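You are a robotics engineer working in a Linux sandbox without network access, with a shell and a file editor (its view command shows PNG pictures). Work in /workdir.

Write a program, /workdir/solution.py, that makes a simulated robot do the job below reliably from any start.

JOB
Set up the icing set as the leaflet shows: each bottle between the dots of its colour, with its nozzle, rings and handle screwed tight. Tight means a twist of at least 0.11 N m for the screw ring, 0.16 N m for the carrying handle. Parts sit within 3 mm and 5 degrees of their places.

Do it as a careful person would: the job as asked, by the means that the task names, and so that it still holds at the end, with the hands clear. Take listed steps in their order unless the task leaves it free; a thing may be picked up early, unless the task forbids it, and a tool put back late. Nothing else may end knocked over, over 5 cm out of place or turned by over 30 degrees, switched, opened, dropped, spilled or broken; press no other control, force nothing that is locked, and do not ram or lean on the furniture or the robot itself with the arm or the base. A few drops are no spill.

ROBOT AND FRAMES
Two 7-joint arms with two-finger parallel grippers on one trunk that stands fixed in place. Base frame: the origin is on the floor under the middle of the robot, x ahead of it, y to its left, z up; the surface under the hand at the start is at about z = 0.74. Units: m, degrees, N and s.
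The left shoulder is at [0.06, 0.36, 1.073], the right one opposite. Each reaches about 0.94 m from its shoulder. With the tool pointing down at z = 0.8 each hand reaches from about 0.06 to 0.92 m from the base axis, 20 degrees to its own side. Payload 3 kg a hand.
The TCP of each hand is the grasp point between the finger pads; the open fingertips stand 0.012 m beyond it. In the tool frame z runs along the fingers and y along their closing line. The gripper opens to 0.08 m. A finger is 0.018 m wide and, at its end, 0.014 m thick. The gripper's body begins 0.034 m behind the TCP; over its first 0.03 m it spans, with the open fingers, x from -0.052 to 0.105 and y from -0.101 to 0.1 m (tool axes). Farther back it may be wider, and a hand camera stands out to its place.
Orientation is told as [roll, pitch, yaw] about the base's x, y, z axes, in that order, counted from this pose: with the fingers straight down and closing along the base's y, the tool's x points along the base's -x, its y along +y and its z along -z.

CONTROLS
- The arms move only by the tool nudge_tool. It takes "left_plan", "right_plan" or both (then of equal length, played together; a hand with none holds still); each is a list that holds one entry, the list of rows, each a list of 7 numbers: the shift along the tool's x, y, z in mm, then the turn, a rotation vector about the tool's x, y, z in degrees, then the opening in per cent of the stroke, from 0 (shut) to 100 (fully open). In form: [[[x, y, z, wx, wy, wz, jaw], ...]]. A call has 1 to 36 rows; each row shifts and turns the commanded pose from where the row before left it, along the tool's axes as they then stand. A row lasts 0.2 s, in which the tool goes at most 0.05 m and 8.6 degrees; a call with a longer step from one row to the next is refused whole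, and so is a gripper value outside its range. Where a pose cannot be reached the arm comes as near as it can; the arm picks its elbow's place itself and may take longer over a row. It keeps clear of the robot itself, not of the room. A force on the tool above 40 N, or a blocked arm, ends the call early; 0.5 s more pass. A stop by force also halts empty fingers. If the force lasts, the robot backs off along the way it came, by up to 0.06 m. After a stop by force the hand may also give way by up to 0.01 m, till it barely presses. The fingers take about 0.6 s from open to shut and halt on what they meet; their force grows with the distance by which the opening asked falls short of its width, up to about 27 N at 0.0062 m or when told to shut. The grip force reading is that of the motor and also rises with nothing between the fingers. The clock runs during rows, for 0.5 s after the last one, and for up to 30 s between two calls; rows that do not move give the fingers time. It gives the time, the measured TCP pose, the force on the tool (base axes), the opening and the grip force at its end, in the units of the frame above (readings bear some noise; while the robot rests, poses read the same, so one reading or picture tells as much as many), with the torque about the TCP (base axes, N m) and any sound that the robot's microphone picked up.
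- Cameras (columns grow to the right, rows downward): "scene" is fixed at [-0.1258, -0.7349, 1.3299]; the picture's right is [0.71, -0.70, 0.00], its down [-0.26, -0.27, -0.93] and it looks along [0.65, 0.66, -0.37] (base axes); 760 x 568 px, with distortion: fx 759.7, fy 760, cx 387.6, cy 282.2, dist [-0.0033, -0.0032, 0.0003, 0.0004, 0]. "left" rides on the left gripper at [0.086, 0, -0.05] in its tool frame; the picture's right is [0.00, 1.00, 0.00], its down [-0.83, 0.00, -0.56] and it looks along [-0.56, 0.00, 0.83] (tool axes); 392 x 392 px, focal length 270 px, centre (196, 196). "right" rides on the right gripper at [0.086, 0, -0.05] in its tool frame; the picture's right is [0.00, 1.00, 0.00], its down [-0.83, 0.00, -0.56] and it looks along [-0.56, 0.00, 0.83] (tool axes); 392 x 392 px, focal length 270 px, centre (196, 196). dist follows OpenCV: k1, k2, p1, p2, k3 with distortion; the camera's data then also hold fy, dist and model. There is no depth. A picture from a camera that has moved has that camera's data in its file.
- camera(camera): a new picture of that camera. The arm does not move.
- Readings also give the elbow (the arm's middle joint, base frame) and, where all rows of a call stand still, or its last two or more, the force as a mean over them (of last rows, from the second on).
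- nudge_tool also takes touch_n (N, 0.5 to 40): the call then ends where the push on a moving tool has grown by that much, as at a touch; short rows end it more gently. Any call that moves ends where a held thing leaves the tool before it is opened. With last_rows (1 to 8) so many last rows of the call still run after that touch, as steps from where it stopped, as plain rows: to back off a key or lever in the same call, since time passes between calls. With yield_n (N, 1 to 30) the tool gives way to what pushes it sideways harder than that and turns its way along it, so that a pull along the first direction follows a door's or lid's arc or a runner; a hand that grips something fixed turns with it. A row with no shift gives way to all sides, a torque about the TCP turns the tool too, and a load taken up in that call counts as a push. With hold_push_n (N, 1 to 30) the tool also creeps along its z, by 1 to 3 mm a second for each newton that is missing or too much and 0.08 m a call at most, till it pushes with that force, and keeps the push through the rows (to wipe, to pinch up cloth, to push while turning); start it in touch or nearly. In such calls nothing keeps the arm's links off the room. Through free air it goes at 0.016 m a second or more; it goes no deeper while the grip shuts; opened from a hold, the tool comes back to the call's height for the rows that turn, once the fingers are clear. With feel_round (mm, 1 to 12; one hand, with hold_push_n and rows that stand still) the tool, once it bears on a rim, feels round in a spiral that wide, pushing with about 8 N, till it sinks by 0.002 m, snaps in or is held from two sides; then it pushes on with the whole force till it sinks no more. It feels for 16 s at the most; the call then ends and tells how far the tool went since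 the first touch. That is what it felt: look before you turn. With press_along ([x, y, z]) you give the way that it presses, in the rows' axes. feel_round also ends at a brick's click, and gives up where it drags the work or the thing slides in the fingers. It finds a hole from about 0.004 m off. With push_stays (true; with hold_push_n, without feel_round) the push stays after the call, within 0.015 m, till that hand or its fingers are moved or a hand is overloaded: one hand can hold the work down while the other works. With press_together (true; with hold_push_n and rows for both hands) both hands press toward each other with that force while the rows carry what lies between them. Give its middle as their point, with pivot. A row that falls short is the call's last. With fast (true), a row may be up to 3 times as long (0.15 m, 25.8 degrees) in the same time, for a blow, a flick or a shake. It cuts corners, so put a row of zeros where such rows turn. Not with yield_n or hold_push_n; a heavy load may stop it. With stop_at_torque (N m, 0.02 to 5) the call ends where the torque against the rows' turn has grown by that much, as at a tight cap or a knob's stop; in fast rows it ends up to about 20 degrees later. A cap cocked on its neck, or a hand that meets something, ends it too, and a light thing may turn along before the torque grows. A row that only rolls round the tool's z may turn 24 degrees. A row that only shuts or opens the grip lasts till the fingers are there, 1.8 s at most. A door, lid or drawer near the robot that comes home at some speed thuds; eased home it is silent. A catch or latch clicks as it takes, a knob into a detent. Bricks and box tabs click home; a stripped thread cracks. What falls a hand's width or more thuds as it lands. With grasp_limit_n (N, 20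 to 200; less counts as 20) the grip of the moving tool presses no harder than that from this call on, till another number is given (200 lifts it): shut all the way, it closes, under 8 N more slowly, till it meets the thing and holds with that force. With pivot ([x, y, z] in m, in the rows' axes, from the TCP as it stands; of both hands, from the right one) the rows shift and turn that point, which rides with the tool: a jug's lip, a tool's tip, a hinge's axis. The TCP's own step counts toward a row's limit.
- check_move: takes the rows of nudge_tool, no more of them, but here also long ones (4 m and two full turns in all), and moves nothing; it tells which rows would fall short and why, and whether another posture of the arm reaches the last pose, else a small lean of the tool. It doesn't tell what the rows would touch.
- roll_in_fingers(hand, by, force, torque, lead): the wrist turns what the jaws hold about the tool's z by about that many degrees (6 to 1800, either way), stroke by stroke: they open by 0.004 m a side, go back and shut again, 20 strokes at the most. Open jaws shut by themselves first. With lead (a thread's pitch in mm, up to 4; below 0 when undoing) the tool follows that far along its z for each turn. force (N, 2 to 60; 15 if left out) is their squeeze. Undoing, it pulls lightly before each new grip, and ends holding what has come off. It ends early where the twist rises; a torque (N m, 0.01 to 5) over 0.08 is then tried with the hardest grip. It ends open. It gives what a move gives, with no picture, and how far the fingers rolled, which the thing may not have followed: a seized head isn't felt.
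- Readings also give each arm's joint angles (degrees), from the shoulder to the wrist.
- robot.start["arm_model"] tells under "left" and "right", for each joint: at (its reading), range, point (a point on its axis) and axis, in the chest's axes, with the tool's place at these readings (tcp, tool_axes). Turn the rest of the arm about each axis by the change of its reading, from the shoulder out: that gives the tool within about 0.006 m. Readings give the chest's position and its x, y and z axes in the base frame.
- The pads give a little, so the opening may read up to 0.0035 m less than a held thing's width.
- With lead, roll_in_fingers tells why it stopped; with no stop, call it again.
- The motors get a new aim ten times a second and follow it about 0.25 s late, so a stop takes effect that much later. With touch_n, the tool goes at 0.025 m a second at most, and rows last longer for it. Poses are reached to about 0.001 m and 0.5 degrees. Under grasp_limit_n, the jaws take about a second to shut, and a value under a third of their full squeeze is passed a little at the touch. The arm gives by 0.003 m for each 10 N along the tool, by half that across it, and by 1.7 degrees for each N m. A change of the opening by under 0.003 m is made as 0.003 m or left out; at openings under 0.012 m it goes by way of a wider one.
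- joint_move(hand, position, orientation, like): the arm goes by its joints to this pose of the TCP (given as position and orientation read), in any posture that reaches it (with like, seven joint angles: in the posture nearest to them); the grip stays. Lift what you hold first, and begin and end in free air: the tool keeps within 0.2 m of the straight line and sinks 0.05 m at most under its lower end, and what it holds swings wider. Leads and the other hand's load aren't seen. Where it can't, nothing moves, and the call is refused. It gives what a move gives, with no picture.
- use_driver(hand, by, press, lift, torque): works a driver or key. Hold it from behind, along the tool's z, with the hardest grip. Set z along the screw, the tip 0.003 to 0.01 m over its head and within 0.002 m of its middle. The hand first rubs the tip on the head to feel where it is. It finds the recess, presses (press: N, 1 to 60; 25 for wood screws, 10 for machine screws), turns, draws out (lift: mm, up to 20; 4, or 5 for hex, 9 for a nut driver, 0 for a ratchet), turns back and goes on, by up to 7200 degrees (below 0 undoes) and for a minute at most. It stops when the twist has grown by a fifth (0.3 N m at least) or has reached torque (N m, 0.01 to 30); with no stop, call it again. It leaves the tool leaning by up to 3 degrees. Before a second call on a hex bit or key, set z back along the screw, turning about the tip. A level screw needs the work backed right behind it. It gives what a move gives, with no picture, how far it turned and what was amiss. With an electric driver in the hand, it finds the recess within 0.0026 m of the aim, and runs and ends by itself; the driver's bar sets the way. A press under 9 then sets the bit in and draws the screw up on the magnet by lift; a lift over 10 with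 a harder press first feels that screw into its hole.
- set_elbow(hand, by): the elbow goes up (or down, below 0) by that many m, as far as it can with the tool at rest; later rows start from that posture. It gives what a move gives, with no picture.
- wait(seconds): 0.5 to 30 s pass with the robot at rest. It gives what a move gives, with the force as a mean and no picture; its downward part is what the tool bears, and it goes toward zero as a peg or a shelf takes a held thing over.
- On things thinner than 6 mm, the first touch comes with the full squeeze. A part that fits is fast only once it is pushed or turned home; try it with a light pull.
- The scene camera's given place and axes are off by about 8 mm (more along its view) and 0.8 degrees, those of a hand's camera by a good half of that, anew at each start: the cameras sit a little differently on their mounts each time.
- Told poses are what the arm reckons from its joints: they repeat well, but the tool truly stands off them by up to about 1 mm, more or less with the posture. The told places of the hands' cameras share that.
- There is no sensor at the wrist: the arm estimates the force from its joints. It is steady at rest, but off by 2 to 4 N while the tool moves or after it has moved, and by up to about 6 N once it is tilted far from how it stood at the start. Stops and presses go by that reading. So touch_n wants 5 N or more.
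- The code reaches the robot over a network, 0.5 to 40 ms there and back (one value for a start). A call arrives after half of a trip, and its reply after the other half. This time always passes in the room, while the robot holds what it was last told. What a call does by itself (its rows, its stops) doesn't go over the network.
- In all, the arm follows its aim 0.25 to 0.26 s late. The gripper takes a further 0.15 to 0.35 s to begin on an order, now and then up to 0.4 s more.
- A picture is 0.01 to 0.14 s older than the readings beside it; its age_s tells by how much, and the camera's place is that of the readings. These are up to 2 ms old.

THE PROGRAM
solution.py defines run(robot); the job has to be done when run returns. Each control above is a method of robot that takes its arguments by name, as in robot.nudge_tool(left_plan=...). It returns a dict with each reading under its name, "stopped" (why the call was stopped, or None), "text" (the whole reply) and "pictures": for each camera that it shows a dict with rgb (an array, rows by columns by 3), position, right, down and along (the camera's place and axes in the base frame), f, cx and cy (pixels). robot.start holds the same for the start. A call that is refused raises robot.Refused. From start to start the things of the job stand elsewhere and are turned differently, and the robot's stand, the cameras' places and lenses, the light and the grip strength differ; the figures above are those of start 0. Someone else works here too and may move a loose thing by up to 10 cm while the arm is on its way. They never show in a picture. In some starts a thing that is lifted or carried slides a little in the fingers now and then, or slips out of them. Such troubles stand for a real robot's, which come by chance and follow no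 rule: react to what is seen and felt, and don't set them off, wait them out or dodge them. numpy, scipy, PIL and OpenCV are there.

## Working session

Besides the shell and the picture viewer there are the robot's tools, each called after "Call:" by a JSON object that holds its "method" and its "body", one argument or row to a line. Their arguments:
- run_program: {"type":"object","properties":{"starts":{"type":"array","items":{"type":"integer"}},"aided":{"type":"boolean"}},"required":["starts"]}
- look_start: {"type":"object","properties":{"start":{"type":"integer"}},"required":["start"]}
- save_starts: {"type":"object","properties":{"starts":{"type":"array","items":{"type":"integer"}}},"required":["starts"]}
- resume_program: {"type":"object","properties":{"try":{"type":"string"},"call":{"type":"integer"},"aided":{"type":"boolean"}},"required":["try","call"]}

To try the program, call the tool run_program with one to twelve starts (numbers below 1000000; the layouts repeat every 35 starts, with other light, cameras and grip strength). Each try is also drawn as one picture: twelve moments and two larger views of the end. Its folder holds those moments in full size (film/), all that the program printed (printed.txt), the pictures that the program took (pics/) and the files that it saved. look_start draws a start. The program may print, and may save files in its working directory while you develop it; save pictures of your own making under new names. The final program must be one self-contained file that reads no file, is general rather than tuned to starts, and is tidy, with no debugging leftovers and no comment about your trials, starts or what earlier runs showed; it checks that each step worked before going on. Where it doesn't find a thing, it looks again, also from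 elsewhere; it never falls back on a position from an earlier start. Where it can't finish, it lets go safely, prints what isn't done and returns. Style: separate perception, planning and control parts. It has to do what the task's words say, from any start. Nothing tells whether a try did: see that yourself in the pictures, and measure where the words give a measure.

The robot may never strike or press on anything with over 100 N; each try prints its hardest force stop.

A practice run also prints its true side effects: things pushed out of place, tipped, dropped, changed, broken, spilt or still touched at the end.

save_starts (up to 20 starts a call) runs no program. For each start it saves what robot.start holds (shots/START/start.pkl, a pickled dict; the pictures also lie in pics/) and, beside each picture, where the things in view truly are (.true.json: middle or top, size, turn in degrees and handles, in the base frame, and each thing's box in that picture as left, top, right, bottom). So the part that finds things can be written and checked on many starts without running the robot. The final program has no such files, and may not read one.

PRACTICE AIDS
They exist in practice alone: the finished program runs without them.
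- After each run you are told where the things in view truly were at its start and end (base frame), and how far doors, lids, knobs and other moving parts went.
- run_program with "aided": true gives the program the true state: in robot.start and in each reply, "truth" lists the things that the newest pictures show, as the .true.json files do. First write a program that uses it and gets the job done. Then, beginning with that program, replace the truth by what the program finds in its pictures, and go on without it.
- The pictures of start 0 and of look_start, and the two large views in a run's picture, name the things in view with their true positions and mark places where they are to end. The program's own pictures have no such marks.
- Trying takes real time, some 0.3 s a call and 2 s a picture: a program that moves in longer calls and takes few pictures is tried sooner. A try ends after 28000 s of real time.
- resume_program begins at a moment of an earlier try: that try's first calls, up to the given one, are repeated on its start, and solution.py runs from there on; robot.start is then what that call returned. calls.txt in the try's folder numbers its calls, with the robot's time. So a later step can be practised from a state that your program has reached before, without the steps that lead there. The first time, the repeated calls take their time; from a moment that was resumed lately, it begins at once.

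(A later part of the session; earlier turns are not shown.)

```bash
cd /workdir; ls; wc -l src/*; cat build.sh; cat L; ls runs | tail -20
```

```text
L
build.sh
dev
mont.py
pics
runs
shots
solution.py
src
src_v1
start0
view
  121 src/p0_head.py
  113 src/p1_view.py
  108 src/p2_shapes.py
   72 src/p3_fit.py
  125 src/p4_caddy.py
  298 src/p5_find.py
  280 src/p6_plan.py
  509 src/p7_ctrl.py
 1626 total
#!/bin/bash
cd /workdir; cat src/p*.py > solution.py
if [ "$1" != final ]; then cat dev/tail.py >> solution.py; [ -n "$1" ] && cat dev/$1 >> solution.py; fi
python -c "compile(open('/workdir/solution.py').read(),'s','exec')" && wc -l solution.py
#!/bin/bash
# L run start t0 t1 [width]
awk -v a=${3:-0} -v b=${4:-99999} '$1>=a && $1<=b' /workdir/runs/$(printf %03d $1)_start$2/log.txt | grep -v "  #[0-9]* view" | sed -e 's/ j[-0-9,]* / /' -e "s/'//g" -e 's/, /,/g' -e 's/  */ /g' | cut -c1-${5:-190}
007_start1
008_start1
009_start1
010_start1
011_start35
011_start38
011_start43
011_start47
011_start49
011_start55
011_start60
011_start61
011_start62
011_start69
012_start1
012_start2
013_start1
013_start2
013_start3
013_start5
```

```bash
cd /workdir; cat src/p0_head.py src/p1_view.py src/p2_shapes.py
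```

```text
"""Sets up the icing set: bottles into the caddy, nozzles into the bottles, rings and handle screwed tight.

The file has three parts. Perception finds the things in the hand cameras' pictures, planning chooses hands,
grasps and paths, and control moves the arms and checks every step. Units are metres and degrees.
"""
import itertools
from collections import Counter

import cv2
import numpy as np
from scipy import ndimage
from scipy.optimize import least_squares
from scipy.spatial import ConvexHull
from scipy.spatial.transform import Rotation

# The set, as its leaflet shows it. COLOURS runs anticlockwise round the caddy.
COLOURS = ("pink", "green", "chocolate")
NOZZLE_FOR = {"pink": "gold", "green": "blue", "chocolate": "silver"}
TABLE = 0.740
CADDY_RADIUS, CADDY_HEIGHT = 0.095, 0.035
POCKET_CIRCLE, POCKET_FLOOR, POCKET_HALF = 0.055, 0.010, 0.023
DOT_RADIUS, DOT_CIRCLE, DOT_SPREAD, DOT_HEIGHT = 0.007, 0.072, 29.0, 0.0355
RACK_HEIGHT, RACK_HOLES, RACK_PEG, SPIGOT = 0.014, (-0.085, -0.030, 0.025), 0.083, 0.007
LEAFLET_WIDTH = 0.42
NECK_TOP, RING_START, RING_SEAT, HANDLE_START = 0.098, 0.097, 0.089, 0.005

# The robot.
SIDES = {"left": 1, "right": -1}
STROKE = 0.08
PAD_CORNER = np.array([0.009, 0.0093, 0.009])
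CAMERA_PLACE, CAMERA_PITCH = np.array([0.086, 0.0, -0.05]), 34.0
TOOL_DOWN = np.diag([-1.0, 1.0, -1.0])
UP = np.array([0.0, 0.0, 1.0])


# ----------------------------------------------------------------------------------------------------------------
# Geometry
# ----------------------------------------------------------------------------------------------------------------

def vec(*values):
    return np.array(values, float)


def unit(v):
    return v / max(np.linalg.norm(v), 1e-12)


def turn(axis, degrees):
    return Rotation.from_rotvec(unit(np.asarray(axis, float)) * np.radians(degrees)).as_matrix()


def turn_between(a, b):
    """The rotation vector of the shortest turn from one direction to another."""
    return unit(np.cross(a, b)) * np.radians(angle_between(a, b))


def angle_between(a, b):
    return np.degrees(np.arccos(np.clip(unit(a) @ unit(b), -1, 1)))


def heading(degrees):
    return vec(np.cos(np.radians(degrees)), np.sin(np.radians(degrees)), 0)


def bearing(v):
    return np.degrees(np.arctan2(v[1], v[0]))


def wrap(degrees, period=360):
    return (degrees + period / 2) % period - period / 2


def ramp(x, low, high):
    return np.clip((x - low) / (high - low), 0, 1)


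def circle(radius, z, n=32):
    t = np.arange(n) * 2 * np.pi / n
    return np.c_[radius * np.cos(t), radius * np.sin(t), np.full(n, z)]


def box(x, y, z):
    return np.array([[a, b, c] for a in x for b in y for c in z], float)


class Pose:
    """A rigid placement: origin p and axes R (columns)."""

    def __init__(self, p, R=np.eye(3)):
        self.p, self.R = np.array(p, float), np.array(R, float)

    def __matmul__(self, other):
        if isinstance(other, Pose):
            return Pose(self.p + self.R @ other.p, self.R @ other.R)
        return np.asarray(other) @ self.R.T + self.p

    def inverse(self):
        return Pose(-self.R.T @ self.p, self.R.T)

    def shifted(self, d):
        return Pose(self.p + d, self.R)

    def backed(self, distance):
        return self.shifted(-distance * self.axis)

    def gap(self, other):
        """Distance and angle to another pose."""
        return np.linalg.norm(other.p - self.p), np.degrees(Rotation.from_matrix(self.R.T @ other.R).magnitude())

    @property
    def axis(self):
        return self.R[:, 2]


def small_pose(x):
    return Pose(x[:3], Rotation.from_rotvec(x[3:6]).as_matrix())


# ----------------------------------------------------------------------------------------------------------------
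# Perception
# ----------------------------------------------------------------------------------------------------------------

def sample(image, uv):
    """Bilinear lookup of an image at an array of (column, row) positions."""
    uv = np.asarray(uv, np.float32)
    flat = uv.reshape(-1, 2)
    padded = np.zeros((-(-len(flat) // 256) * 256, 2), np.float32)
    padded[:len(flat)] = flat
    out = cv2.remap(image, padded.reshape(-1, 256, 2), None, cv2.INTER_LINEAR, borderMode=cv2.BORDER_REPLICATE)
    return out.reshape((-1,) + image.shape[2:])[:len(flat)].reshape(uv.shape[:-1] + image.shape[2:])


def hull(uv):
    return cv2.convexHull(uv.astype(np.float32), returnPoints=False).ravel()


def depth_inside(polygon, uv):
    """Signed distance of points from the border of a convex polygon, positive inside."""
    edge = np.roll(polygon, -1, 0) - polygon
    inward = np.c_[-edge[:, 1], edge[:, 0]] / np.maximum(np.linalg.norm(edge, axis=1), 1e-9)[:, None]
    return ((uv[:, None] - polygon) * inward).sum(-1).min(1)


def local_contrast(light):
    """How far each pixel's brightness stands off its surroundings."""
    coarse = cv2.medianBlur(np.uint8(np.clip(128 + 60 * light, 0, 255)), 31)
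    return np.abs(light - (coarse - 128.0) / 60)


# Each rule takes log brightness, redness and yellowness beyond redness, all relative to the table top.
COLOUR_RULES = {
    "table": lambda light, red, tint: ramp(np.hypot(red, red + tint), 0.12, 0.06),
    "pink": lambda light, red, tint: ramp(tint, -0.15, -0.28) * ramp(red, 0.25, 0.4),
    "green": lambda light, red, tint: ramp(tint, 0.15, 0.3) * ramp(red, 0.08, -0.02),
    "chocolate": lambda light, red, tint: ramp(red, 0.14, 0.28) * ramp(abs(tint), 0.2, 0.1) * ramp(light, -0.2, -0.5),
    "blue": lambda light, red, tint: ramp(red + tint, -0.15, -0.35),
    "gold": lambda light, red, tint: ramp(tint, 0.4, 0.65),
    "silver": lambda light, red, tint: np.maximum(
        ramp(local_contrast(light), 0.08, 0.25) * ramp(abs(tint - 0.1), 0.4, 0.25) * ramp(red + tint, -0.2, -0.1),
        0.6 * ramp(abs(red - 0.25), 0.2, 0.1) * ramp(abs(tint - 0.05), 0.18, 0.1) * ramp(light, -0.1, -0.3)),
    "wood": lambda light, red, tint: ramp(red, 0.22, 0.3) * ramp(abs(tint - 0.28), 0.22, 0.14),
    "white": lambda light, red, tint: (ramp(abs(red - 0.17), 0.12, 0.07) * ramp(abs(tint - 0.04), 0.12, 0.06)
                                       * ramp(light, -0.6, -0.2)),
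}


class View:
    """One picture of a hand camera, with its geometry and the maps that the finders work on."""

    def __init__(self, picture, tool, opening, mount):
        self.rgb = picture["rgb"].astype(np.float32)
        self.focal = picture["f"]
        self.centre = vec(picture["cx"], picture["cy"]) - 0.5
        u, _, v = np.linalg.svd(np.array([picture["right"], picture["down"], picture["along"]]).T)
        self.told = Pose(picture["position"], u @ v)
        self.tool, self.opening = tool, opening
        self.remount(mount)

        log = np.log(cv2.GaussianBlur(self.rgb, (0, 0), 0.8) + 6)
        self.tone = np.dstack([log.mean(2), log[..., 0] - log[..., 1], log[..., :2].mean(2) - log[..., 2]])
        self.tone -= self.table_tone()
        self.colour_maps = {}

        smooth = cv2.GaussianBlur(self.rgb, (0, 0), 0.7)
        mixed = smooth @ np.array([[0.33, 1.2, 0.6], [0.34, -1.2, 0.6], [0.33, 0, -1.2]], np.float32)
        level = cv2.GaussianBlur(self.rgb.mean(2), (0, 0), 5)[..., None] + 25
        self.gx = cv2.Sobel(mixed, cv2.CV_32F, 1, 0, ksize=1) / (2 * level)
        self.gy = cv2.Sobel(mixed, cv2.CV_32F, 0, 1, ksize=1) / (2 * level)
        xx, yy, xy = ((a * b).sum(2) for a, b in ((self.gx, self.gx), (self.gy, self.gy), (self.gx, self.gy)))
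        self.grain = np.dstack([xx - yy, 2 * xy]) / (xx + yy + 0.03 ** 2)[..., None]
        self.grain = cv2.GaussianBlur(self.grain, (0, 0), 1.0)

    def remount(self, mount):
        self.camera = self.told @ small_pose(mount)
        self.free = np.zeros(self.rgb.shape[:2], np.uint8)
        self.free[2:-2, 2:-2] = 1
        for body in finger_bodies(-1, self.opening) + finger_bodies(1, self.opening):
            uv = self.project(self.tool @ body)
            polygon = np.round(uv[hull(uv)]).astype(np.int32)
            cv2.fillConvexPoly(self.free, polygon, 0)
            cv2.polylines(self.free, [polygon], True, 0, 8)

    def table_tone(self):
        """The colour of the blue table top, against which all other colours are judged."""
        tones = self.tone[::3, ::3][self.free[::3, ::3] > 0]
        cool = tones[:, 1] + tones[:, 2]
        return np.median(tones[cool < np.percentile(cool, 20) + 0.15], 0)

    def shows(self, colour):
        """How well each pixel matches a named colour, from 0 to 1."""
        if colour not in self.colour_maps:
            light, red, yellow = np.moveaxis(self.tone, 2, 0)
            self.colour_maps[colour] = COLOUR_RULES[colour](light, red, yellow - red).astype(np.float32)
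        return self.colour_maps[colour]

    def project(self, points, camera=None):
        camera = camera or self.camera
        q = (points - camera.p) @ camera.R
        return q[..., :2] / np.maximum(q[..., 2:], 0.005) * self.focal + self.centre

    def sees(self, uv):
        return sample(self.free, uv) > 0

    def in_sight(self, points, blockers=()):
        """Which points lie in the picture, behind neither the fingers nor any of some (shape, pose) pairs."""
        visible = self.sees(self.project(points))
        for shape, pose in blockers:
            if visible.any():
                back = pose.inverse()
                visible[visible] = ~shape.hides(back @ self.camera.p, back @ points[visible])
        return visible

    def pixel_size(self, point):
        return max((point - self.camera.p) @ self.camera.axis, 0.02) / self.focal


def finger_bodies(side, opening):
    """The pad and the shank of one finger as convex bodies in the tool frame."""
    pad = np.vstack([box((-0.009, 0.009), (0, 0.014), (0.010,)), box((-0.009, 0.009), (0, 0.017), (-0.009,))])
    shank = np.vstack([box((-0.011, 0.011), (0.008, 0.018), (-0.006,)), box((-0.016, 0.016), (0.018, 0.05), (-0.034,))])
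    return [(body + vec(0, opening / 2, 0)) * vec(1, side, 1) for body in (pad, shank)]


def rounded_square(half, corner, z):
    t = np.radians([0, 30, 60, 90])
    arc = np.c_[half - corner + corner * np.cos(t), half - corner + corner * np.sin(t), np.full(4, z)]
    return np.vstack([arc @ turn(UP, 90 * k).T for k in range(4)])


def revolved(*profile):
    """A convex body of revolution from (height, radius) pairs in millimetres."""
    return np.vstack([circle(r / 1000, z / 1000) for z, r in profile])


def skin_of(body, planes, step):
    """Points spread over the surface of a convex body."""
    axes = [np.linspace(a, b, int((b - a) / step) + 2) for a, b in zip(body.min(0), body.max(0))]
    points = np.stack(np.meshgrid(*axes), -1).reshape(-1, 3)
    beyond = points @ planes[:, :3].T + planes[:, 3]
    depth, face = beyond.max(1), beyond.argmax(1)
    return (points - depth[:, None] * planes[face, :3])[np.abs(depth) < step / 2]


class Shape:
    """Convex bodies stacked along z, each with a material, and flat rims (body, loop, facing up or down)."""

    def __init__(self, bodies, materials, rims=(), step=0.004):
        self.bodies, self.materials, self.rims = bodies, materials, rims
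        self.points = np.vstack(bodies)
        self.height = self.points[:, 2].max()
        self.middle = vec(0, 0, self.height / 2)
        self.radius = np.linalg.norm(self.points - self.middle, axis=1).max()
        self.planes = [np.unique(ConvexHull(body).equations.round(6), axis=0) for body in bodies]
        self.boxes = np.array([(body.min(0), body.max(0)) for body in bodies])
        self.skin = np.vstack([skin_of(body, planes, step) for body, planes in zip(bodies, self.planes)])

    def hides(self, eye, points, margin=0.0012):
        """Which sight lines from an eye to some points pass through the shape; all in the shape's frame."""
        rays = points - eye
        share = np.clip(rays @ (self.middle - eye) / (rays * rays).sum(1), 0, 1)
        near = np.linalg.norm(eye + share[:, None] * rays - self.middle, axis=1) < self.radius + margin
        hidden = np.zeros(len(points), bool)
        for planes in self.planes if near.any() else ():
            first, last = (p @ planes[:, :3].T + planes[:, 3] - margin for p in (eye, points[near]))
            crossing = first / (first - last + 1e-12)
            enter = np.where(first > 0, np.where(last > 0, 2, crossing), 0).max(1)
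            leave = np.where((first <= 0) & (last > 0), crossing, 1).min(1)
            hidden[near] |= enter < leave
        return hidden

    def outline(self, pose, view, spacing=2.0):
        """Points of the visible edges in the shape's frame, with their normals in the picture."""
        eye = (pose.inverse() @ view.camera.p)[2]
        loops = [(k, body[hull(view.project(pose @ body))]) for k, body in enumerate(self.bodies)]
        polygons = [view.project(pose @ loop) for _, loop in loops]
        loops += [(k, rim) for k, rim, facing in self.rims if (eye - rim[0, 2]) * facing > 0]
        points, normals = [], []
        for k, loop in loops:
            loop = np.vstack([loop, loop[:1]])
            uv = view.project(pose @ loop)
            edge = np.diff(uv, axis=0)
            length = np.r_[0, np.cumsum(np.linalg.norm(edge, axis=1) + 1e-9)]
            at = np.linspace(0, length[-1], int(np.clip(length[-1] / spacing, 8, 150)), endpoint=False)
            i = np.searchsorted(length, at, side="right") - 1
            share = ((at - length[i]) / (length[i + 1] - length[i]))[:, None]
            spot = loop[i] + share * (loop[i + 1] - loop[i])
            spot_uv = view.project(pose @ spot)
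            keep = np.ones(len(spot), bool)
            for j, polygon in enumerate(polygons):
                in_front = eye > self.boxes[j, 0, 2] if j > k else eye < self.boxes[j, 1, 2]
                if j != k and (in_front or self.materials[j] == self.materials[k]):
                    keep &= depth_inside(polygon, spot_uv) < (0.3 if in_front else 0.8)
            points.append(spot[keep])
            normals.append((edge[i][:, ::-1] * vec(1, -1) / (length[i + 1] - length[i])[:, None])[keep])
        return np.vstack(points), np.vstack(normals)


# The caddy's pockets and dots in its own frame, in the order of COLOURS, two dots to a pocket.
POCKETS = [Pose(POCKET_CIRCLE * heading(120 * k) + POCKET_FLOOR * UP, turn(UP, 120 * k)) for k in range(3)]
DOTS = np.array([DOT_CIRCLE * heading(120 * k + side * DOT_SPREAD) + DOT_HEIGHT * UP
                 for k in range(3) for side in (-1, 1)])

BOTTLE = Shape(
    [np.vstack([rounded_square(0.0217, 0.005, 0.0005), rounded_square(0.0217, 0.005, 0.0727),
                rounded_square(0.020, 0.005, 0.0788), rounded_square(0.0138, 0.008, 0.085)]),
     revolved((85, 12.45), (98.2, 12.45))],
    ["body", "white"], [(1, revolved((98.2, 8.9)), 1), (1, revolved((98.2, 12.45)), 1)])
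RING = Shape([revolved((0, 16.3), (16, 16.3))], ["white"],
             [(0, revolved((16, 9.05)), 1), (0, revolved((16, 16.3)), 1),
              (0, revolved((0, 13.2)), -1), (0, revolved((0, 16.3)), -1)])
NOZZLE = Shape([revolved((0, 8), (7, 8)), revolved((7, 12), (9, 12)), revolved((9, 8.4), (19.5, 8.4), (40.8, 3))],
               ["body"] * 3)
HANDLE = Shape([revolved((0, 12), (4, 12), (20, 7.5), (24, 5)), revolved((24, 5), (112, 5)),
                revolved((112, 7), (118, 16.1), (137, 16.1), (140, 13.2))], ["steel", "steel", "wood"])
RACK = Shape([box((-0.110, 0.110), (-0.028, 0.028), (0, RACK_HEIGHT))], ["wood"], step=0.006)
LEAFLET = Shape([np.vstack([box((x,), (-LEAFLET_WIDTH / 2, LEAFLET_WIDTH / 2), (z,))
                            for x, z in ((0, 0), (0.135, 0.265), (0.195, 0))])], ["card"], step=0.014)
CADDY = Shape([np.vstack([circle(CADDY_RADIUS, z, 64) for z in (0, CADDY_HEIGHT)]), revolved((35, 4), (49, 4))],
              ["marble", "steel"],
              [(0, dot + circle(DOT_RADIUS, 0), 1) for dot in DOTS]
              + [(0, pocket @ rounded_square(POCKET_HALF, 0.0002, CADDY_HEIGHT - POCKET_FLOOR), 1) for pocket in POCKETS],
              step=0.008)
```

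```bash
cd /workdir; cat src/p3_fit.py src/p4_caddy.py
```

```text
def edge_candidates(view, uv, normals, reach):
    """Offsets and strengths of the three clearest edges along each normal."""
    steps = np.arange(-reach - 0.5, reach + 0.6, 0.5)
    tangents = normals[:, ::-1] * vec(-1, 1)
    grid = (uv[:, None, None] + normals[:, None, None] * steps[:, None, None]
            + tangents[:, None, None] * vec(-1, 0, 1)[:, None])
    gx, gy = sample(view.gx, grid).mean(2), sample(view.gy, grid).mean(2)
    across, along = (np.linalg.norm(gx * d[:, :1, None] + gy * d[:, 1:, None], axis=2) for d in (normals, tangents))
    across = ndimage.gaussian_filter1d(across, 1.0, axis=1, mode="nearest")
    left, middle, right = across[:, :-2], across[:, 1:-1], across[:, 2:]
    clear = np.maximum(middle - along[:, 1:-1], 0) * (middle > left) * (middle >= right)
    offsets = steps[1:-1] + 0.25 * (right - left) / np.maximum(2 * middle - left - right, 1e-6)
    best = np.argsort(-clear, axis=1)[:, :3]
    clear = np.take_along_axis(clear, best, 1)
    return np.take_along_axis(offsets, best, 1), clear / (clear + 0.04) * (clear > 0.008)


class Fit:
    """A pose found from pictures, with the share of its outline that edges confirm and the share in view."""

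    def __init__(self, pose, support, seen):
        self.pose, self.support, self.seen = pose, support, seen


def fit_outline(shape, start, views, spread, reach=4.0, pivot=None, axes=np.eye(3), blockers=(), held=False):
    """Moves a shape until its outline lies on the pictures' edges.

    spread holds how far it may shift along (m) and turn about (degrees) the given axes; edges behind the
    blockers are left out.
    """
    scale = np.r_[spread[:3], np.radians(spread[3:])]
    middle = start @ shape.middle if pivot is None else pivot

    def posed(x):
        R = Rotation.from_rotvec(axes @ (x[3:] * scale[3:])).as_matrix()
        return Pose(middle + axes @ (x[:3] * scale[:3]) + R @ (start.p - middle), R @ start.R)

    x = np.zeros(6)
    support = seen = 0.0
    for width in (reach, max(reach / 2, 2.0), 2.0):
        pose, slopes, offsets, strengths, total = posed(x), [], [], [], 0
        for view in views:
            points, normals = shape.outline(pose, view)
            uv = view.project(pose @ points)
            keep = ((uv > 2) & (uv < len(view.rgb) - 3)).all(1) if held else view.in_sight(pose @ points, blockers)
            total += len(keep)
            if keep.sum() < 5:
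                continue
            points, normals, uv = points[keep], normals[keep], uv[keep]
            slopes.append(np.array([((view.project(posed(x + d) @ points) - uv) * normals).sum(1) / 0.01
                                    for d in np.eye(6) * 0.01]).T)
            offset, strength = edge_candidates(view, uv, normals, width)
            offsets.append(offset)
            strengths.append(strength)
        if not slopes:
            return Fit(start, 0.0, 0.0)
        J, offset, strength = np.vstack(slopes), np.vstack(offsets), np.vstack(strengths)
        step = np.zeros(6)
        for sigma in np.geomspace(width * 0.6, 0.6, 8):
            miss = offset - (J @ step)[:, None]
            weight = strength * np.exp(-0.5 * (miss / sigma) ** 2)
            weight /= weight.sum(1, keepdims=True) + 0.15
            trust = 0.5 / (sigma + 0.4) ** 2
            step = np.linalg.solve(trust * J.T @ (J * weight.sum(1)[:, None]) + np.eye(6),
                                   trust * J.T @ (weight * offset).sum(1) - x)
        x = x + step
        miss = offset - (J @ step)[:, None]
        support = (np.minimum(strength / 0.45, 1) * np.exp(-0.5 * (miss / 0.9) ** 2)).max(1).mean()
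        seen = len(J) / total
    return Fit(posed(x), support, seen)


def table_grid(z, step, x=(0.26, 0.94), y=(-0.56, 0.72)):
    xs, ys = np.meshgrid(np.arange(*x, step), np.arange(*y, step), indexing="ij")
    return np.dstack([xs, ys, np.full_like(xs, z)])


def masked_mean(values, mask, kernel):
    """Local mean of a map over the cells that were seen, and the share of the kernel that was seen."""
    kernel = kernel.astype(np.float32) / kernel.sum()
    total, share = (cv2.filter2D(m.astype(np.float32), -1, kernel, borderType=cv2.BORDER_CONSTANT)
                    for m in (values * mask, mask))
    return total / np.maximum(share, 1e-3), share


def match_dots(view, caddy, turns, reach):
    """The placement near a guess at which the six dots show their colours best, and its score."""
    offsets = np.arange(-reach, reach + 1e-6, 0.002)
    shifts = np.array([[a, b, 0] for a in offsets for b in offsets])
    best = (caddy, -1.0)
    for angle in turns:
        trial = Pose(caddy.p, turn(UP, angle) @ caddy.R)
        dots = (trial @ DOTS + shifts[:, None])[:, :, None]
        step = (sample(view.tone, view.project(dots + circle(0.003, 0, 5))).mean(2)
                - np.median(sample(view.tone, view.project(dots + circle(0.011, 0, 9))), 2))
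        shown = np.c_[step[:, :2, 1] / 0.3, -step[:, 2:4, 1] / 0.2, -step[:, 4:, 0] / 0.7]
        score = (np.clip(shown, -0.5, 1) * view.sees(view.project(dots[:, :, 0]))).mean(1)
        if score.max() > best[1]:
            best = (trial.shifted(shifts[score.argmax()]), score.max())
    return best


def find_caddy(views):
    """Looks for a pale disc of the caddy's size that carries the six dots."""
    grid = table_grid(TABLE + CADDY_HEIGHT, 0.003)
    radius = np.hypot(*np.mgrid[-40:41, -40:41]) * 0.003 - CADDY_RADIUS
    best = (None, 0.45)
    for view in views:
        uv = view.project(grid)
        tone, seen = sample(view.tone, uv), view.sees(uv)
        pale = np.clip((tone[..., 1] + tone[..., 2]) / 0.3, 0, 1) * (tone[..., 0] > -0.4)
        inner, _ = masked_mean(pale, seen, (radius < 0) & (radius > -0.015))
        outer, share = masked_mean(pale, seen, (radius > 0) & (radius < 0.015))
        score = (inner - outer) * (share > 0.5)
        if score.max() > 0.25:
            centre = grid.reshape(-1, 3)[score.argmax()]
            found = match_dots(view, Pose(vec(*centre[:2], TABLE)), np.arange(0, 360, 4), 0.006)
            best = max(best, found, key=lambda f: f[1])
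    return best[0]


def dot_centres(view, caddy):
    """Sub-pixel picture positions of those dots that show whole, by index."""
    radii, ring = np.arange(0.003, 0.0101, 0.0002), circle(1, 0)
    design = np.c_[np.ones(len(ring)), ring[:, :2]]
    found = {}
    for index, dot in enumerate(caddy @ DOTS):
        if not view.sees(view.project(dot + 0.009 * ring)).all():
            continue
        for _ in range(4):
            spokes = sample(view.rgb, view.project(dot + ring[:, None] * radii[:, None]))
            outside = spokes[:, -4:].mean(1)[:, None]
            contrast = spokes[:, :3].mean((0, 1)) - outside
            share = ((spokes - outside) * contrast).sum(2) / ((contrast ** 2).sum(2) + 1)
            extent = np.clip(share, -0.1, 1.1).sum(1) * 0.0002 + 0.0029
            weight = np.ones(len(ring))
            for _ in range(6):
                x = np.linalg.lstsq(design * weight[:, None], extent * weight, rcond=None)[0]
                weight = 1 / np.hypot(1, (design @ x - extent) / 0.0003)
            dot = dot + vec(x[1], x[2], 0)
        if abs(x[0] - DOT_RADIUS) < 0.001 and np.median(np.abs(design @ x - extent)) < 0.0004:
            found[index] = view.project(dot)
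    return found


def pad_corners(view):
    """The outer tip corner of each dark finger pad: its place on the tool and in the picture."""
    offsets = np.arange(-120, 121) * 0.0001
    zs, ys = np.meshgrid(offsets, offsets, indexing="ij")
    corners = []
    for side in (-1, 1):
        corner = (PAD_CORNER + vec(0, view.opening / 2, 0)) * vec(1, side, 1)
        plane = corner + np.dstack([0 * ys, side * ys, zs])
        patch = cv2.GaussianBlur(sample(view.rgb, view.project(view.tool @ plane)).mean(2), (0, 0), 3)
        along_z, along_y = np.gradient(patch)
        side_edge = np.roll(ndimage.uniform_filter1d(along_y, 70, axis=0), 45, 0)
        tip_edge = np.roll(ndimage.uniform_filter1d(along_z, 60, axis=1), 45, 1)
        score = (np.maximum(side_edge, 0) * np.maximum(tip_edge, 0))[80:161, 80:161]
        if score.max() > 0.3:
            spot = plane[80:161, 80:161].reshape(-1, 3)[score.argmax()]
            corners.append((view.tool @ corner, view.project(view.tool @ spot)))
    return corners


def adjust(views, dots, corners, caddy, mount):
    """Least squares for the caddy's placement and the camera's mount, from dots and pad corners."""
    def unpack(x):
        return Pose(caddy.p + x[:3], turn(UP, np.degrees(x[3])) @ caddy.R), mount + x[4:]

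    def residuals(x):
        placed, trial = unpack(x)
        parts = [[(placed.p[2] - TABLE) / 0.002], trial / vec(0.015, 0.015, 0.03, 0.025, 0.025, 0.025)]
        for view, found, tips in zip(views, dots, corners):
            camera = view.told @ small_pose(trial)
            parts += [view.project(placed @ DOTS[i], camera) - uv for i, uv in found.items()]
            parts += [0.5 * (view.project(point, camera) - uv) for point, uv in tips]
        return np.concatenate(parts)

    result = least_squares(residuals, np.zeros(10), loss="soft_l1", f_scale=0.5, x_scale=1e-3)
    return *unpack(result.x), np.median(np.abs(result.fun))


def calibrate(views, caddy):
    """Finds how the camera sits on its hand from several views of the caddy and of the finger pads."""
    matches = [match_dots(view, caddy, (-3, 0, 3), 0.026) for view in views]
    dots = [dot_centres(view, match) if score > 0.4 else {} for view, (match, score) in zip(views, matches)]
    corners, mount, error = [[] for _ in views], np.zeros(6), np.inf
    for _ in range(3):
        if sum(len(found) for found in dots) < 5:
            return None
        caddy, mount, error = adjust(views, dots, corners, caddy, mount)
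        for view in views:
            view.remount(mount)
        dots, corners = [dot_centres(view, caddy) for view in views], [pad_corners(view) for view in views]
    return (mount, caddy) if error < 0.6 and sum(len(found) >= 4 for found in dots) >= 3 else None
```

```bash
cd /workdir; cat src/p5_find.py
```

```text
def find_table(views):
    """The outline of the blue table top, as a convex polygon."""
    grid = table_grid(TABLE, 0.006, x=(0.2, 1.2), y=(-0.8, 0.9))
    blue = np.max([sample(view.shows("table"), view.project(grid)) * view.sees(view.project(grid))
                   for view in views], 0) > 0.7
    labels, _ = ndimage.label(ndimage.binary_opening(blue, iterations=3))
    cells = grid[labels == 1 + np.bincount(labels.ravel())[1:].argmax()][:, :2]
    return cells[hull(cells)]


def find_leaflet(views):
    """The middle of the leaflet's foot edge, with x pointing behind it: a pale strip with table before it."""
    step = 0.004
    grid = table_grid(TABLE, step, x=(0.45, 1.05))
    uvs = [view.project(grid) for view in views]
    table, pale = (np.max([sample(view.shows(c), uv) * view.sees(uv) for view, uv in zip(views, uvs)], 0)
                   for c in ("table", "white"))
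    evidence = (pale * (1 - table) - table).astype(np.float32)
    cells = np.dstack([*np.mgrid[-64:65, -64:65] * step, np.zeros((129, 129))])
    best = (0.35, None)
    for direction in range(-44, 45, 2):
        behind, aside, _ = np.moveaxis(cells @ turn(UP, direction), 2, 0)
        board = (behind > 0) & (behind < 0.024) & (abs(aside) < LEAFLET_WIDTH / 2)
        around = (behind > -0.016) & (behind < 0.024) & (abs(aside) < LEAFLET_WIDTH / 2 + 0.03) & ~board
        kernel = (board / board.sum() - around / around.sum()) / 2
        score = cv2.filter2D(evidence, -1, kernel.astype(np.float32), borderType=cv2.BORDER_CONSTANT)
        if score.max() > best[0]:
            best = (score.max(), Pose(grid.reshape(-1, 3)[score.argmax()], turn(UP, direction)))
    return best[1]


class Kind:
    """What a sort of part looks like and how it can come to rest.

    patch holds points of its coloured portion and size that portion's radius; rests holds, for each way of
    resting, the tilt, the height of the patch's middle and the headings that look different. Upright comes first.
    """

    def __init__(self, name, shape, patch, size, rests):
        self.name, self.shape, self.patch, self.size, self.rests = name, shape, patch, size, rests
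        self.middle = vec(0, 0, patch[:, 2].mean())

    def resting(self, middle, tilt, direction):
        R = turn(UP, direction) @ turn((0, 1, 0), tilt)
        return Pose(middle - R @ self.middle, R)


KINDS = {kind.name: kind for kind in (
    Kind("bottle", BOTTLE, box((-0.014, 0, 0.014), (-0.014, 0, 0.014), (0.05, 0.06, 0.07)), 0.022,
         [(0, 0.06, range(0, 90, 10)), (90, 0.022, range(0, 360, 10))]),
    Kind("ring", RING, circle(0.0145, 0.008, 12), 0.016,
         [(0, 0.008, (0,)), (180, 0.008, (0,)), (90, 0.0163, range(0, 360, 15))]),
    Kind("nozzle", NOZZLE, np.vstack([circle(0.004, z, 6) for z in (0.012, 0.018, 0.024)]), 0.010,
         [(0, 0.018, (0,)), (106, 0.009, range(0, 360, 15))]),
    Kind("handle", HANDLE, np.vstack([circle(0.009, z, 8) for z in (0.122, 0.128, 0.134)]), 0.015,
         [(0, 0.128, (0,)), (88, 0.016, range(0, 360, 6)), (96, 0.016, range(0, 360, 6))]),
    Kind("rack", RACK, box(np.linspace(-0.1, 0.1, 9), (-0.02, 0.02), (RACK_HEIGHT,)), 0.09,
         [(0, RACK_HEIGHT, range(0, 180, 4))]))}


def colour_spots(views, colour, z, size):
    """The places at one height where the views agree on a patch of a colour and size, best first."""
    step = 0.003
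    grid = table_grid(z, step)
    uvs = [view.project(grid) for view in views]
    seen = np.array([view.sees(uv) for view, uv in zip(views, uvs)])
    shown = np.array([sample(view.shows(colour), uv) for view, uv in zip(views, uvs)])
    agreed = ((shown * seen).sum(0) / np.maximum(seen.sum(0), 1)) ** 2
    n = int(size / step) + 1
    radius = np.hypot(*np.mgrid[-2 * n:2 * n + 1, -2 * n:2 * n + 1]) * step / size
    inner, share = masked_mean(agreed, seen.any(0), radius <= 1)
    outer, _ = masked_mean(agreed, seen.any(0), (radius > 1.4) & (radius < 2))
    score = cv2.GaussianBlur((inner - 0.8 * outer) * ramp(share, 0.2, 0.6), (0, 0), 1.0)
    peaks = (score == ndimage.maximum_filter(score, 2 * n + 1)) & (score > 0.05)
    return grid[peaks][np.argsort(-score[peaks])]


def slide_outline(shape, pose, views, reach):
    """Slides a shape level with the table to where its outline runs best along the pictures' edges."""
    step = max(1.2 * min(view.pixel_size(pose.p) for view in views), reach / 12)
    offsets = np.arange(-(reach // step), reach // step + 1) * step
    shifts = box(offsets, offsets, (0,))
    total, count = np.zeros(len(shifts)), 30
    for view in views:
        points, normals = shape.outline(pose, view, 3.0)
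        keep = view.in_sight(pose @ points)
        if keep.any():
            nx, ny = normals[keep].T
            grain = sample(view.grain, view.project(pose @ points[keep] + shifts[:, None]))
            total += grain[..., 0] @ (nx * nx - ny * ny) + grain[..., 1] @ (2 * nx * ny)
            count += keep.sum()
    return total.max() / count, pose.shifted(shifts[total.argmax()])


def is_upright(pose):
    return pose.axis[2] > 0.97


def share_in_sight(shape, pose, view, blockers=()):
    return view.in_sight(pose @ shape.skin[::7], blockers).mean()


def best_views(shape, pose, views, blockers, count=3):
    """The few views that show a thing at a pose most fully and closely."""
    rated = [(share_in_sight(shape, pose, view, blockers), view) for view in views]
    rated.sort(key=lambda r: -r[0] ** 3 / r[1].pixel_size(pose.p))
    return [view for share, view in rated if share > 0.2][:count]


def fit_held(part, grip, view):
    """Fits a part in the fingers, allowing for a slide downward or along the fingers."""
    guess = view.tool @ grip
    sag = unit(-UP + view.tool.R[:, 1] * view.tool.R[2, 1])
    fits = [fit_outline(part.shape, guess.shifted(sag * slide), [view], vec(0.001, 0.0006, 0.0015, 0.4, 1.5, 0.7),
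                        7.0, view.tool.p, view.tool.R, held=True) for slide in (0, 0.004, 0.008)]
    return max(zip(fits, (0.03, 0, 0)), key=lambda f: f[0].support + f[1])[0]


class Part:
    """One loose thing. pose is None while its place is unknown; seated is set once it is in its place in the set."""

    def __init__(self, kind, colour):
        self.kind, self.shape, self.colour = KINDS[kind], KINDS[kind].shape, colour
        self.name = f"{colour} {kind}" if kind in ("bottle", "nozzle") else kind
        self.pose, self.last_seen, self.seated = None, None, False

    @property
    def middle(self):
        return self.pose @ self.kind.middle

    def lose(self):
        self.pose, self.last_seen, self.seated = None, self.middle if self.pose else self.last_seen, False


class Scene:
    """Where everything is believed to be."""

    FOUND, CERTAIN = 0.5, 0.76

    def __init__(self):
        self.caddy = self.leaflet = self.table = None
        self.rack, self.handle = Part("rack", "wood"), Part("handle", "chocolate")
        self.bottles = {colour: Part("bottle", colour) for colour in COLOURS}
        self.nozzles = {colour: Part("nozzle", NOZZLE_FOR[colour]) for colour in COLOURS}
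        self.rings = [Part("ring", "white") for _ in COLOURS]
        self.parts = [*self.bottles.values(), self.handle, *self.rings, *self.nozzles.values()]

    def others(self, part):
        return [other for other in self.parts if other is not part and other.pose is not None]

    def solids(self, without=None):
        """All known things but one, as (shape, pose) pairs."""
        things = [(part.shape, part.pose) for part in self.parts + [self.rack] if part is not without]
        things += [(shape, pose) for shape, pose in ((CADDY, self.caddy), (LEAFLET, self.leaflet)) if shape is not without]
        return [(shape, pose) for shape, pose in things if pose is not None]

    def pocket(self, colour):
        return self.caddy @ POCKETS[COLOURS.index(colour)]

    def on_neck(self, colour, height):
        return Pose(self.bottles[colour].pose @ (height * UP))

    def on_stud(self, height):
        return Pose(self.caddy @ ((CADDY_HEIGHT + height) * UP))

    def on_table(self, point, margin=0.0):
        behind, aside, _ = self.leaflet.inverse() @ point
        hidden = behind > -margin and abs(aside) < LEAFLET_WIDTH / 2 + margin
        return not hidden and depth_inside(self.table, point[None, :2])[0] > margin

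    def floor_under(self, point):
        """The height above the table of the surface that a thing at this point would rest on."""
        if np.linalg.norm((point - self.caddy.p)[:2]) < CADDY_RADIUS:
            return CADDY_HEIGHT
        if self.rack.pose is not None and (np.abs(self.rack.pose.inverse() @ point) < (0.110, 0.028, 1)).all():
            return RACK_HEIGHT
        return 0.0

    def sockets(self, part):
        """The poses in which the rack, the caddy or a bottle holds a part; the rack may stand either way round."""
        necks = [colour for colour, bottle in self.bottles.items() if bottle.seated]
        rack = [] if self.rack.pose is None else [self.rack.pose @ Pose(0 * UP, turn(UP, a)) for a in (0, 180)]
        return {"rack": [],
                "bottle": [self.pocket(colour) for colour in COLOURS],
                "ring": [self.on_neck(colour, RING_START) for colour in necks],
                "nozzle": [Pose(way @ vec(x, 0, RACK_HEIGHT - SPIGOT)) for x in RACK_HOLES for way in rack]
                + [self.on_neck(colour, NECK_TOP - SPIGOT) for colour in necks],
                "handle": [Pose(way @ vec(RACK_PEG, 0, RACK_HEIGHT)) for way in rack] + [self.on_stud(HANDLE_START)]
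                }[part.kind.name]

    def refit(self, part, pose, views, height_slack=0.0007):
        """Fits a part near a pose; the support counts for less the less of it shows."""
        blockers = self.solids(part)
        views = best_views(part.shape, pose, views, blockers)
        if not views:
            return Fit(pose, 0.0, 0.0)
        if abs(pose.axis[2]) > 0.995:
            spread, axes = vec(0.003, 0.003, height_slack, 0.3, 0.3, 5), np.eye(3)
        else:
            spread, axes = vec(0.003, 0.003, 0.004, 0.1, 4, 5), turn(UP, bearing(pose.axis))
        reach = np.clip(0.003 / min(view.pixel_size(pose.p) for view in views), 3, 7)
        fit = fit_outline(part.shape, pose, views, spread, reach, axes=axes, blockers=blockers)
        fit.support *= ramp(fit.seen, 0.1, 0.4)
        return fit

    def colour_share(self, part, pose, views):
        patch, blockers = pose @ part.kind.patch, self.solids(part)
        values = np.concatenate([sample(view.shows(part.colour), view.project(patch))[view.in_sight(patch, blockers)]
                                 for view in views])
        return values.mean() if len(values) else 0.0

    def guesses(self, part, views, floor, rest):
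        """For each patch of a part's colour on a floor, the poses in which it might rest there."""
        tilt, height, directions = rest
        for spot in colour_spots(views, part.colour, TABLE + floor + height, part.kind.size)[:40]:
            if part is self.rack or any(self.floor_under(spot + d) == floor for d in circle(0.012, 0, 6)):
                yield [part.kind.resting(spot, tilt, direction) for direction in directions]

    def candidates(self, part, views, near=None):
        """Fits of a part in some views, best first. Odd ways of resting are tried only if the usual ones fail."""
        kind, blockers = part.kind, self.solids(part)

        def possible(pose):
            point = pose @ kind.middle
            return (self.on_table(point) and (near is None or np.linalg.norm((point - near)[:2]) < 0.2)
                    and any(view.in_sight(pose @ kind.patch, blockers).mean() > 0.4 for view in views))

        def fits_for(trials, reach, bonus=0.0):
            slid = []
            for poses in trials:
                seeing = best_views(kind.shape, poses[0], views, blockers)
                slid += [max((slide_outline(kind.shape, pose, seeing, reach) for pose in poses),
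                             key=lambda s: s[0])] if seeing else []
            fits = [self.refit(part, pose, views) for _, pose in sorted(slid, key=lambda s: -s[0])[:6]]
            for fit in fits:
                fit.support = (fit.support + bonus) * ramp(self.colour_share(part, fit.pose, views), 0.03, 0.3)
            return [fit for fit in fits if possible(fit.pose)]

        fits = fits_for([[pose] for pose in self.sockets(part) if possible(pose)], 0.004, 0.05)
        for floor in (0.0,) if part is self.rack else (0.0, RACK_HEIGHT, CADDY_HEIGHT):
            if max([fit.support for fit in fits], default=0) > self.CERTAIN:
                break
            for rest in kind.rests:
                trials = itertools.islice((g for g in self.guesses(part, views, floor, rest) if possible(g[0])), 4)
                fits += fits_for(trials, min(0.6 * kind.size + 0.002, 0.02))
                if kind.name != "ring" and max([fit.support for fit in fits], default=0) > self.CERTAIN:
                    break
        return sorted(fits, key=lambda fit: -fit.support)

    def find(self, part, views, near=None, least=FOUND):
        """Searches some views for a part and notes its pose if it is there."""
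        fits = self.candidates(part, views, near) if views else []
        if fits and fits[0].support > least:
            part.pose = fits[0].pose
            return True
        return False

    def confirm(self, part, views):
        """Measures a part anew where it is believed to be; False if it isn't seen there."""
        fit = self.refit(part, part.pose, views)
        if fit.support > self.FOUND:
            part.pose = fit.pose
        return fit.support > self.FOUND

    def confirm_caddy(self, views):
        """Measures the caddy anew where it is believed to be; False if it isn't seen there."""
        fit = fit_outline(CADDY, self.caddy, views, vec(0.002, 0.002, 0.0007, 0.05, 0.05, 0.5), 5.0,
                          blockers=self.solids(CADDY))
        if fit.support > 0.45 and fit.seen > 0.15:
            self.move_caddy(fit.pose)
            return True
        return False

    def move_caddy(self, pose):
        """Notes a new placement of the caddy, which takes along all that is seated on it."""
        for part in self.parts:
            if part.seated:
                part.pose = pose @ self.caddy.inverse() @ part.pose
        self.caddy = pose

    def update(self, views, without=None):
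        """Brings up to date the loose things that some views show well."""
        for part in [self.rack] + self.parts:
            if part is without or part.pose is None or part.seated:
                continue
            blockers = self.solids(part)
            if any(view.pixel_size(part.middle) < 0.0016 and share_in_sight(part.shape, part.pose, view) > 0.95
                   and view.in_sight(part.pose @ part.kind.patch, blockers).mean() > 0.8 for view in views):
                if self.refit(part, part.pose, views).support < 0.4:
                    self.find(part, views, part.middle, 0.65)

    def read(self, views):
        """Finds the rack and every loose part whose place is unknown."""
        for part in [self.rack] + self.parts:
            if part.pose is None:
                self.find(part, views)
```

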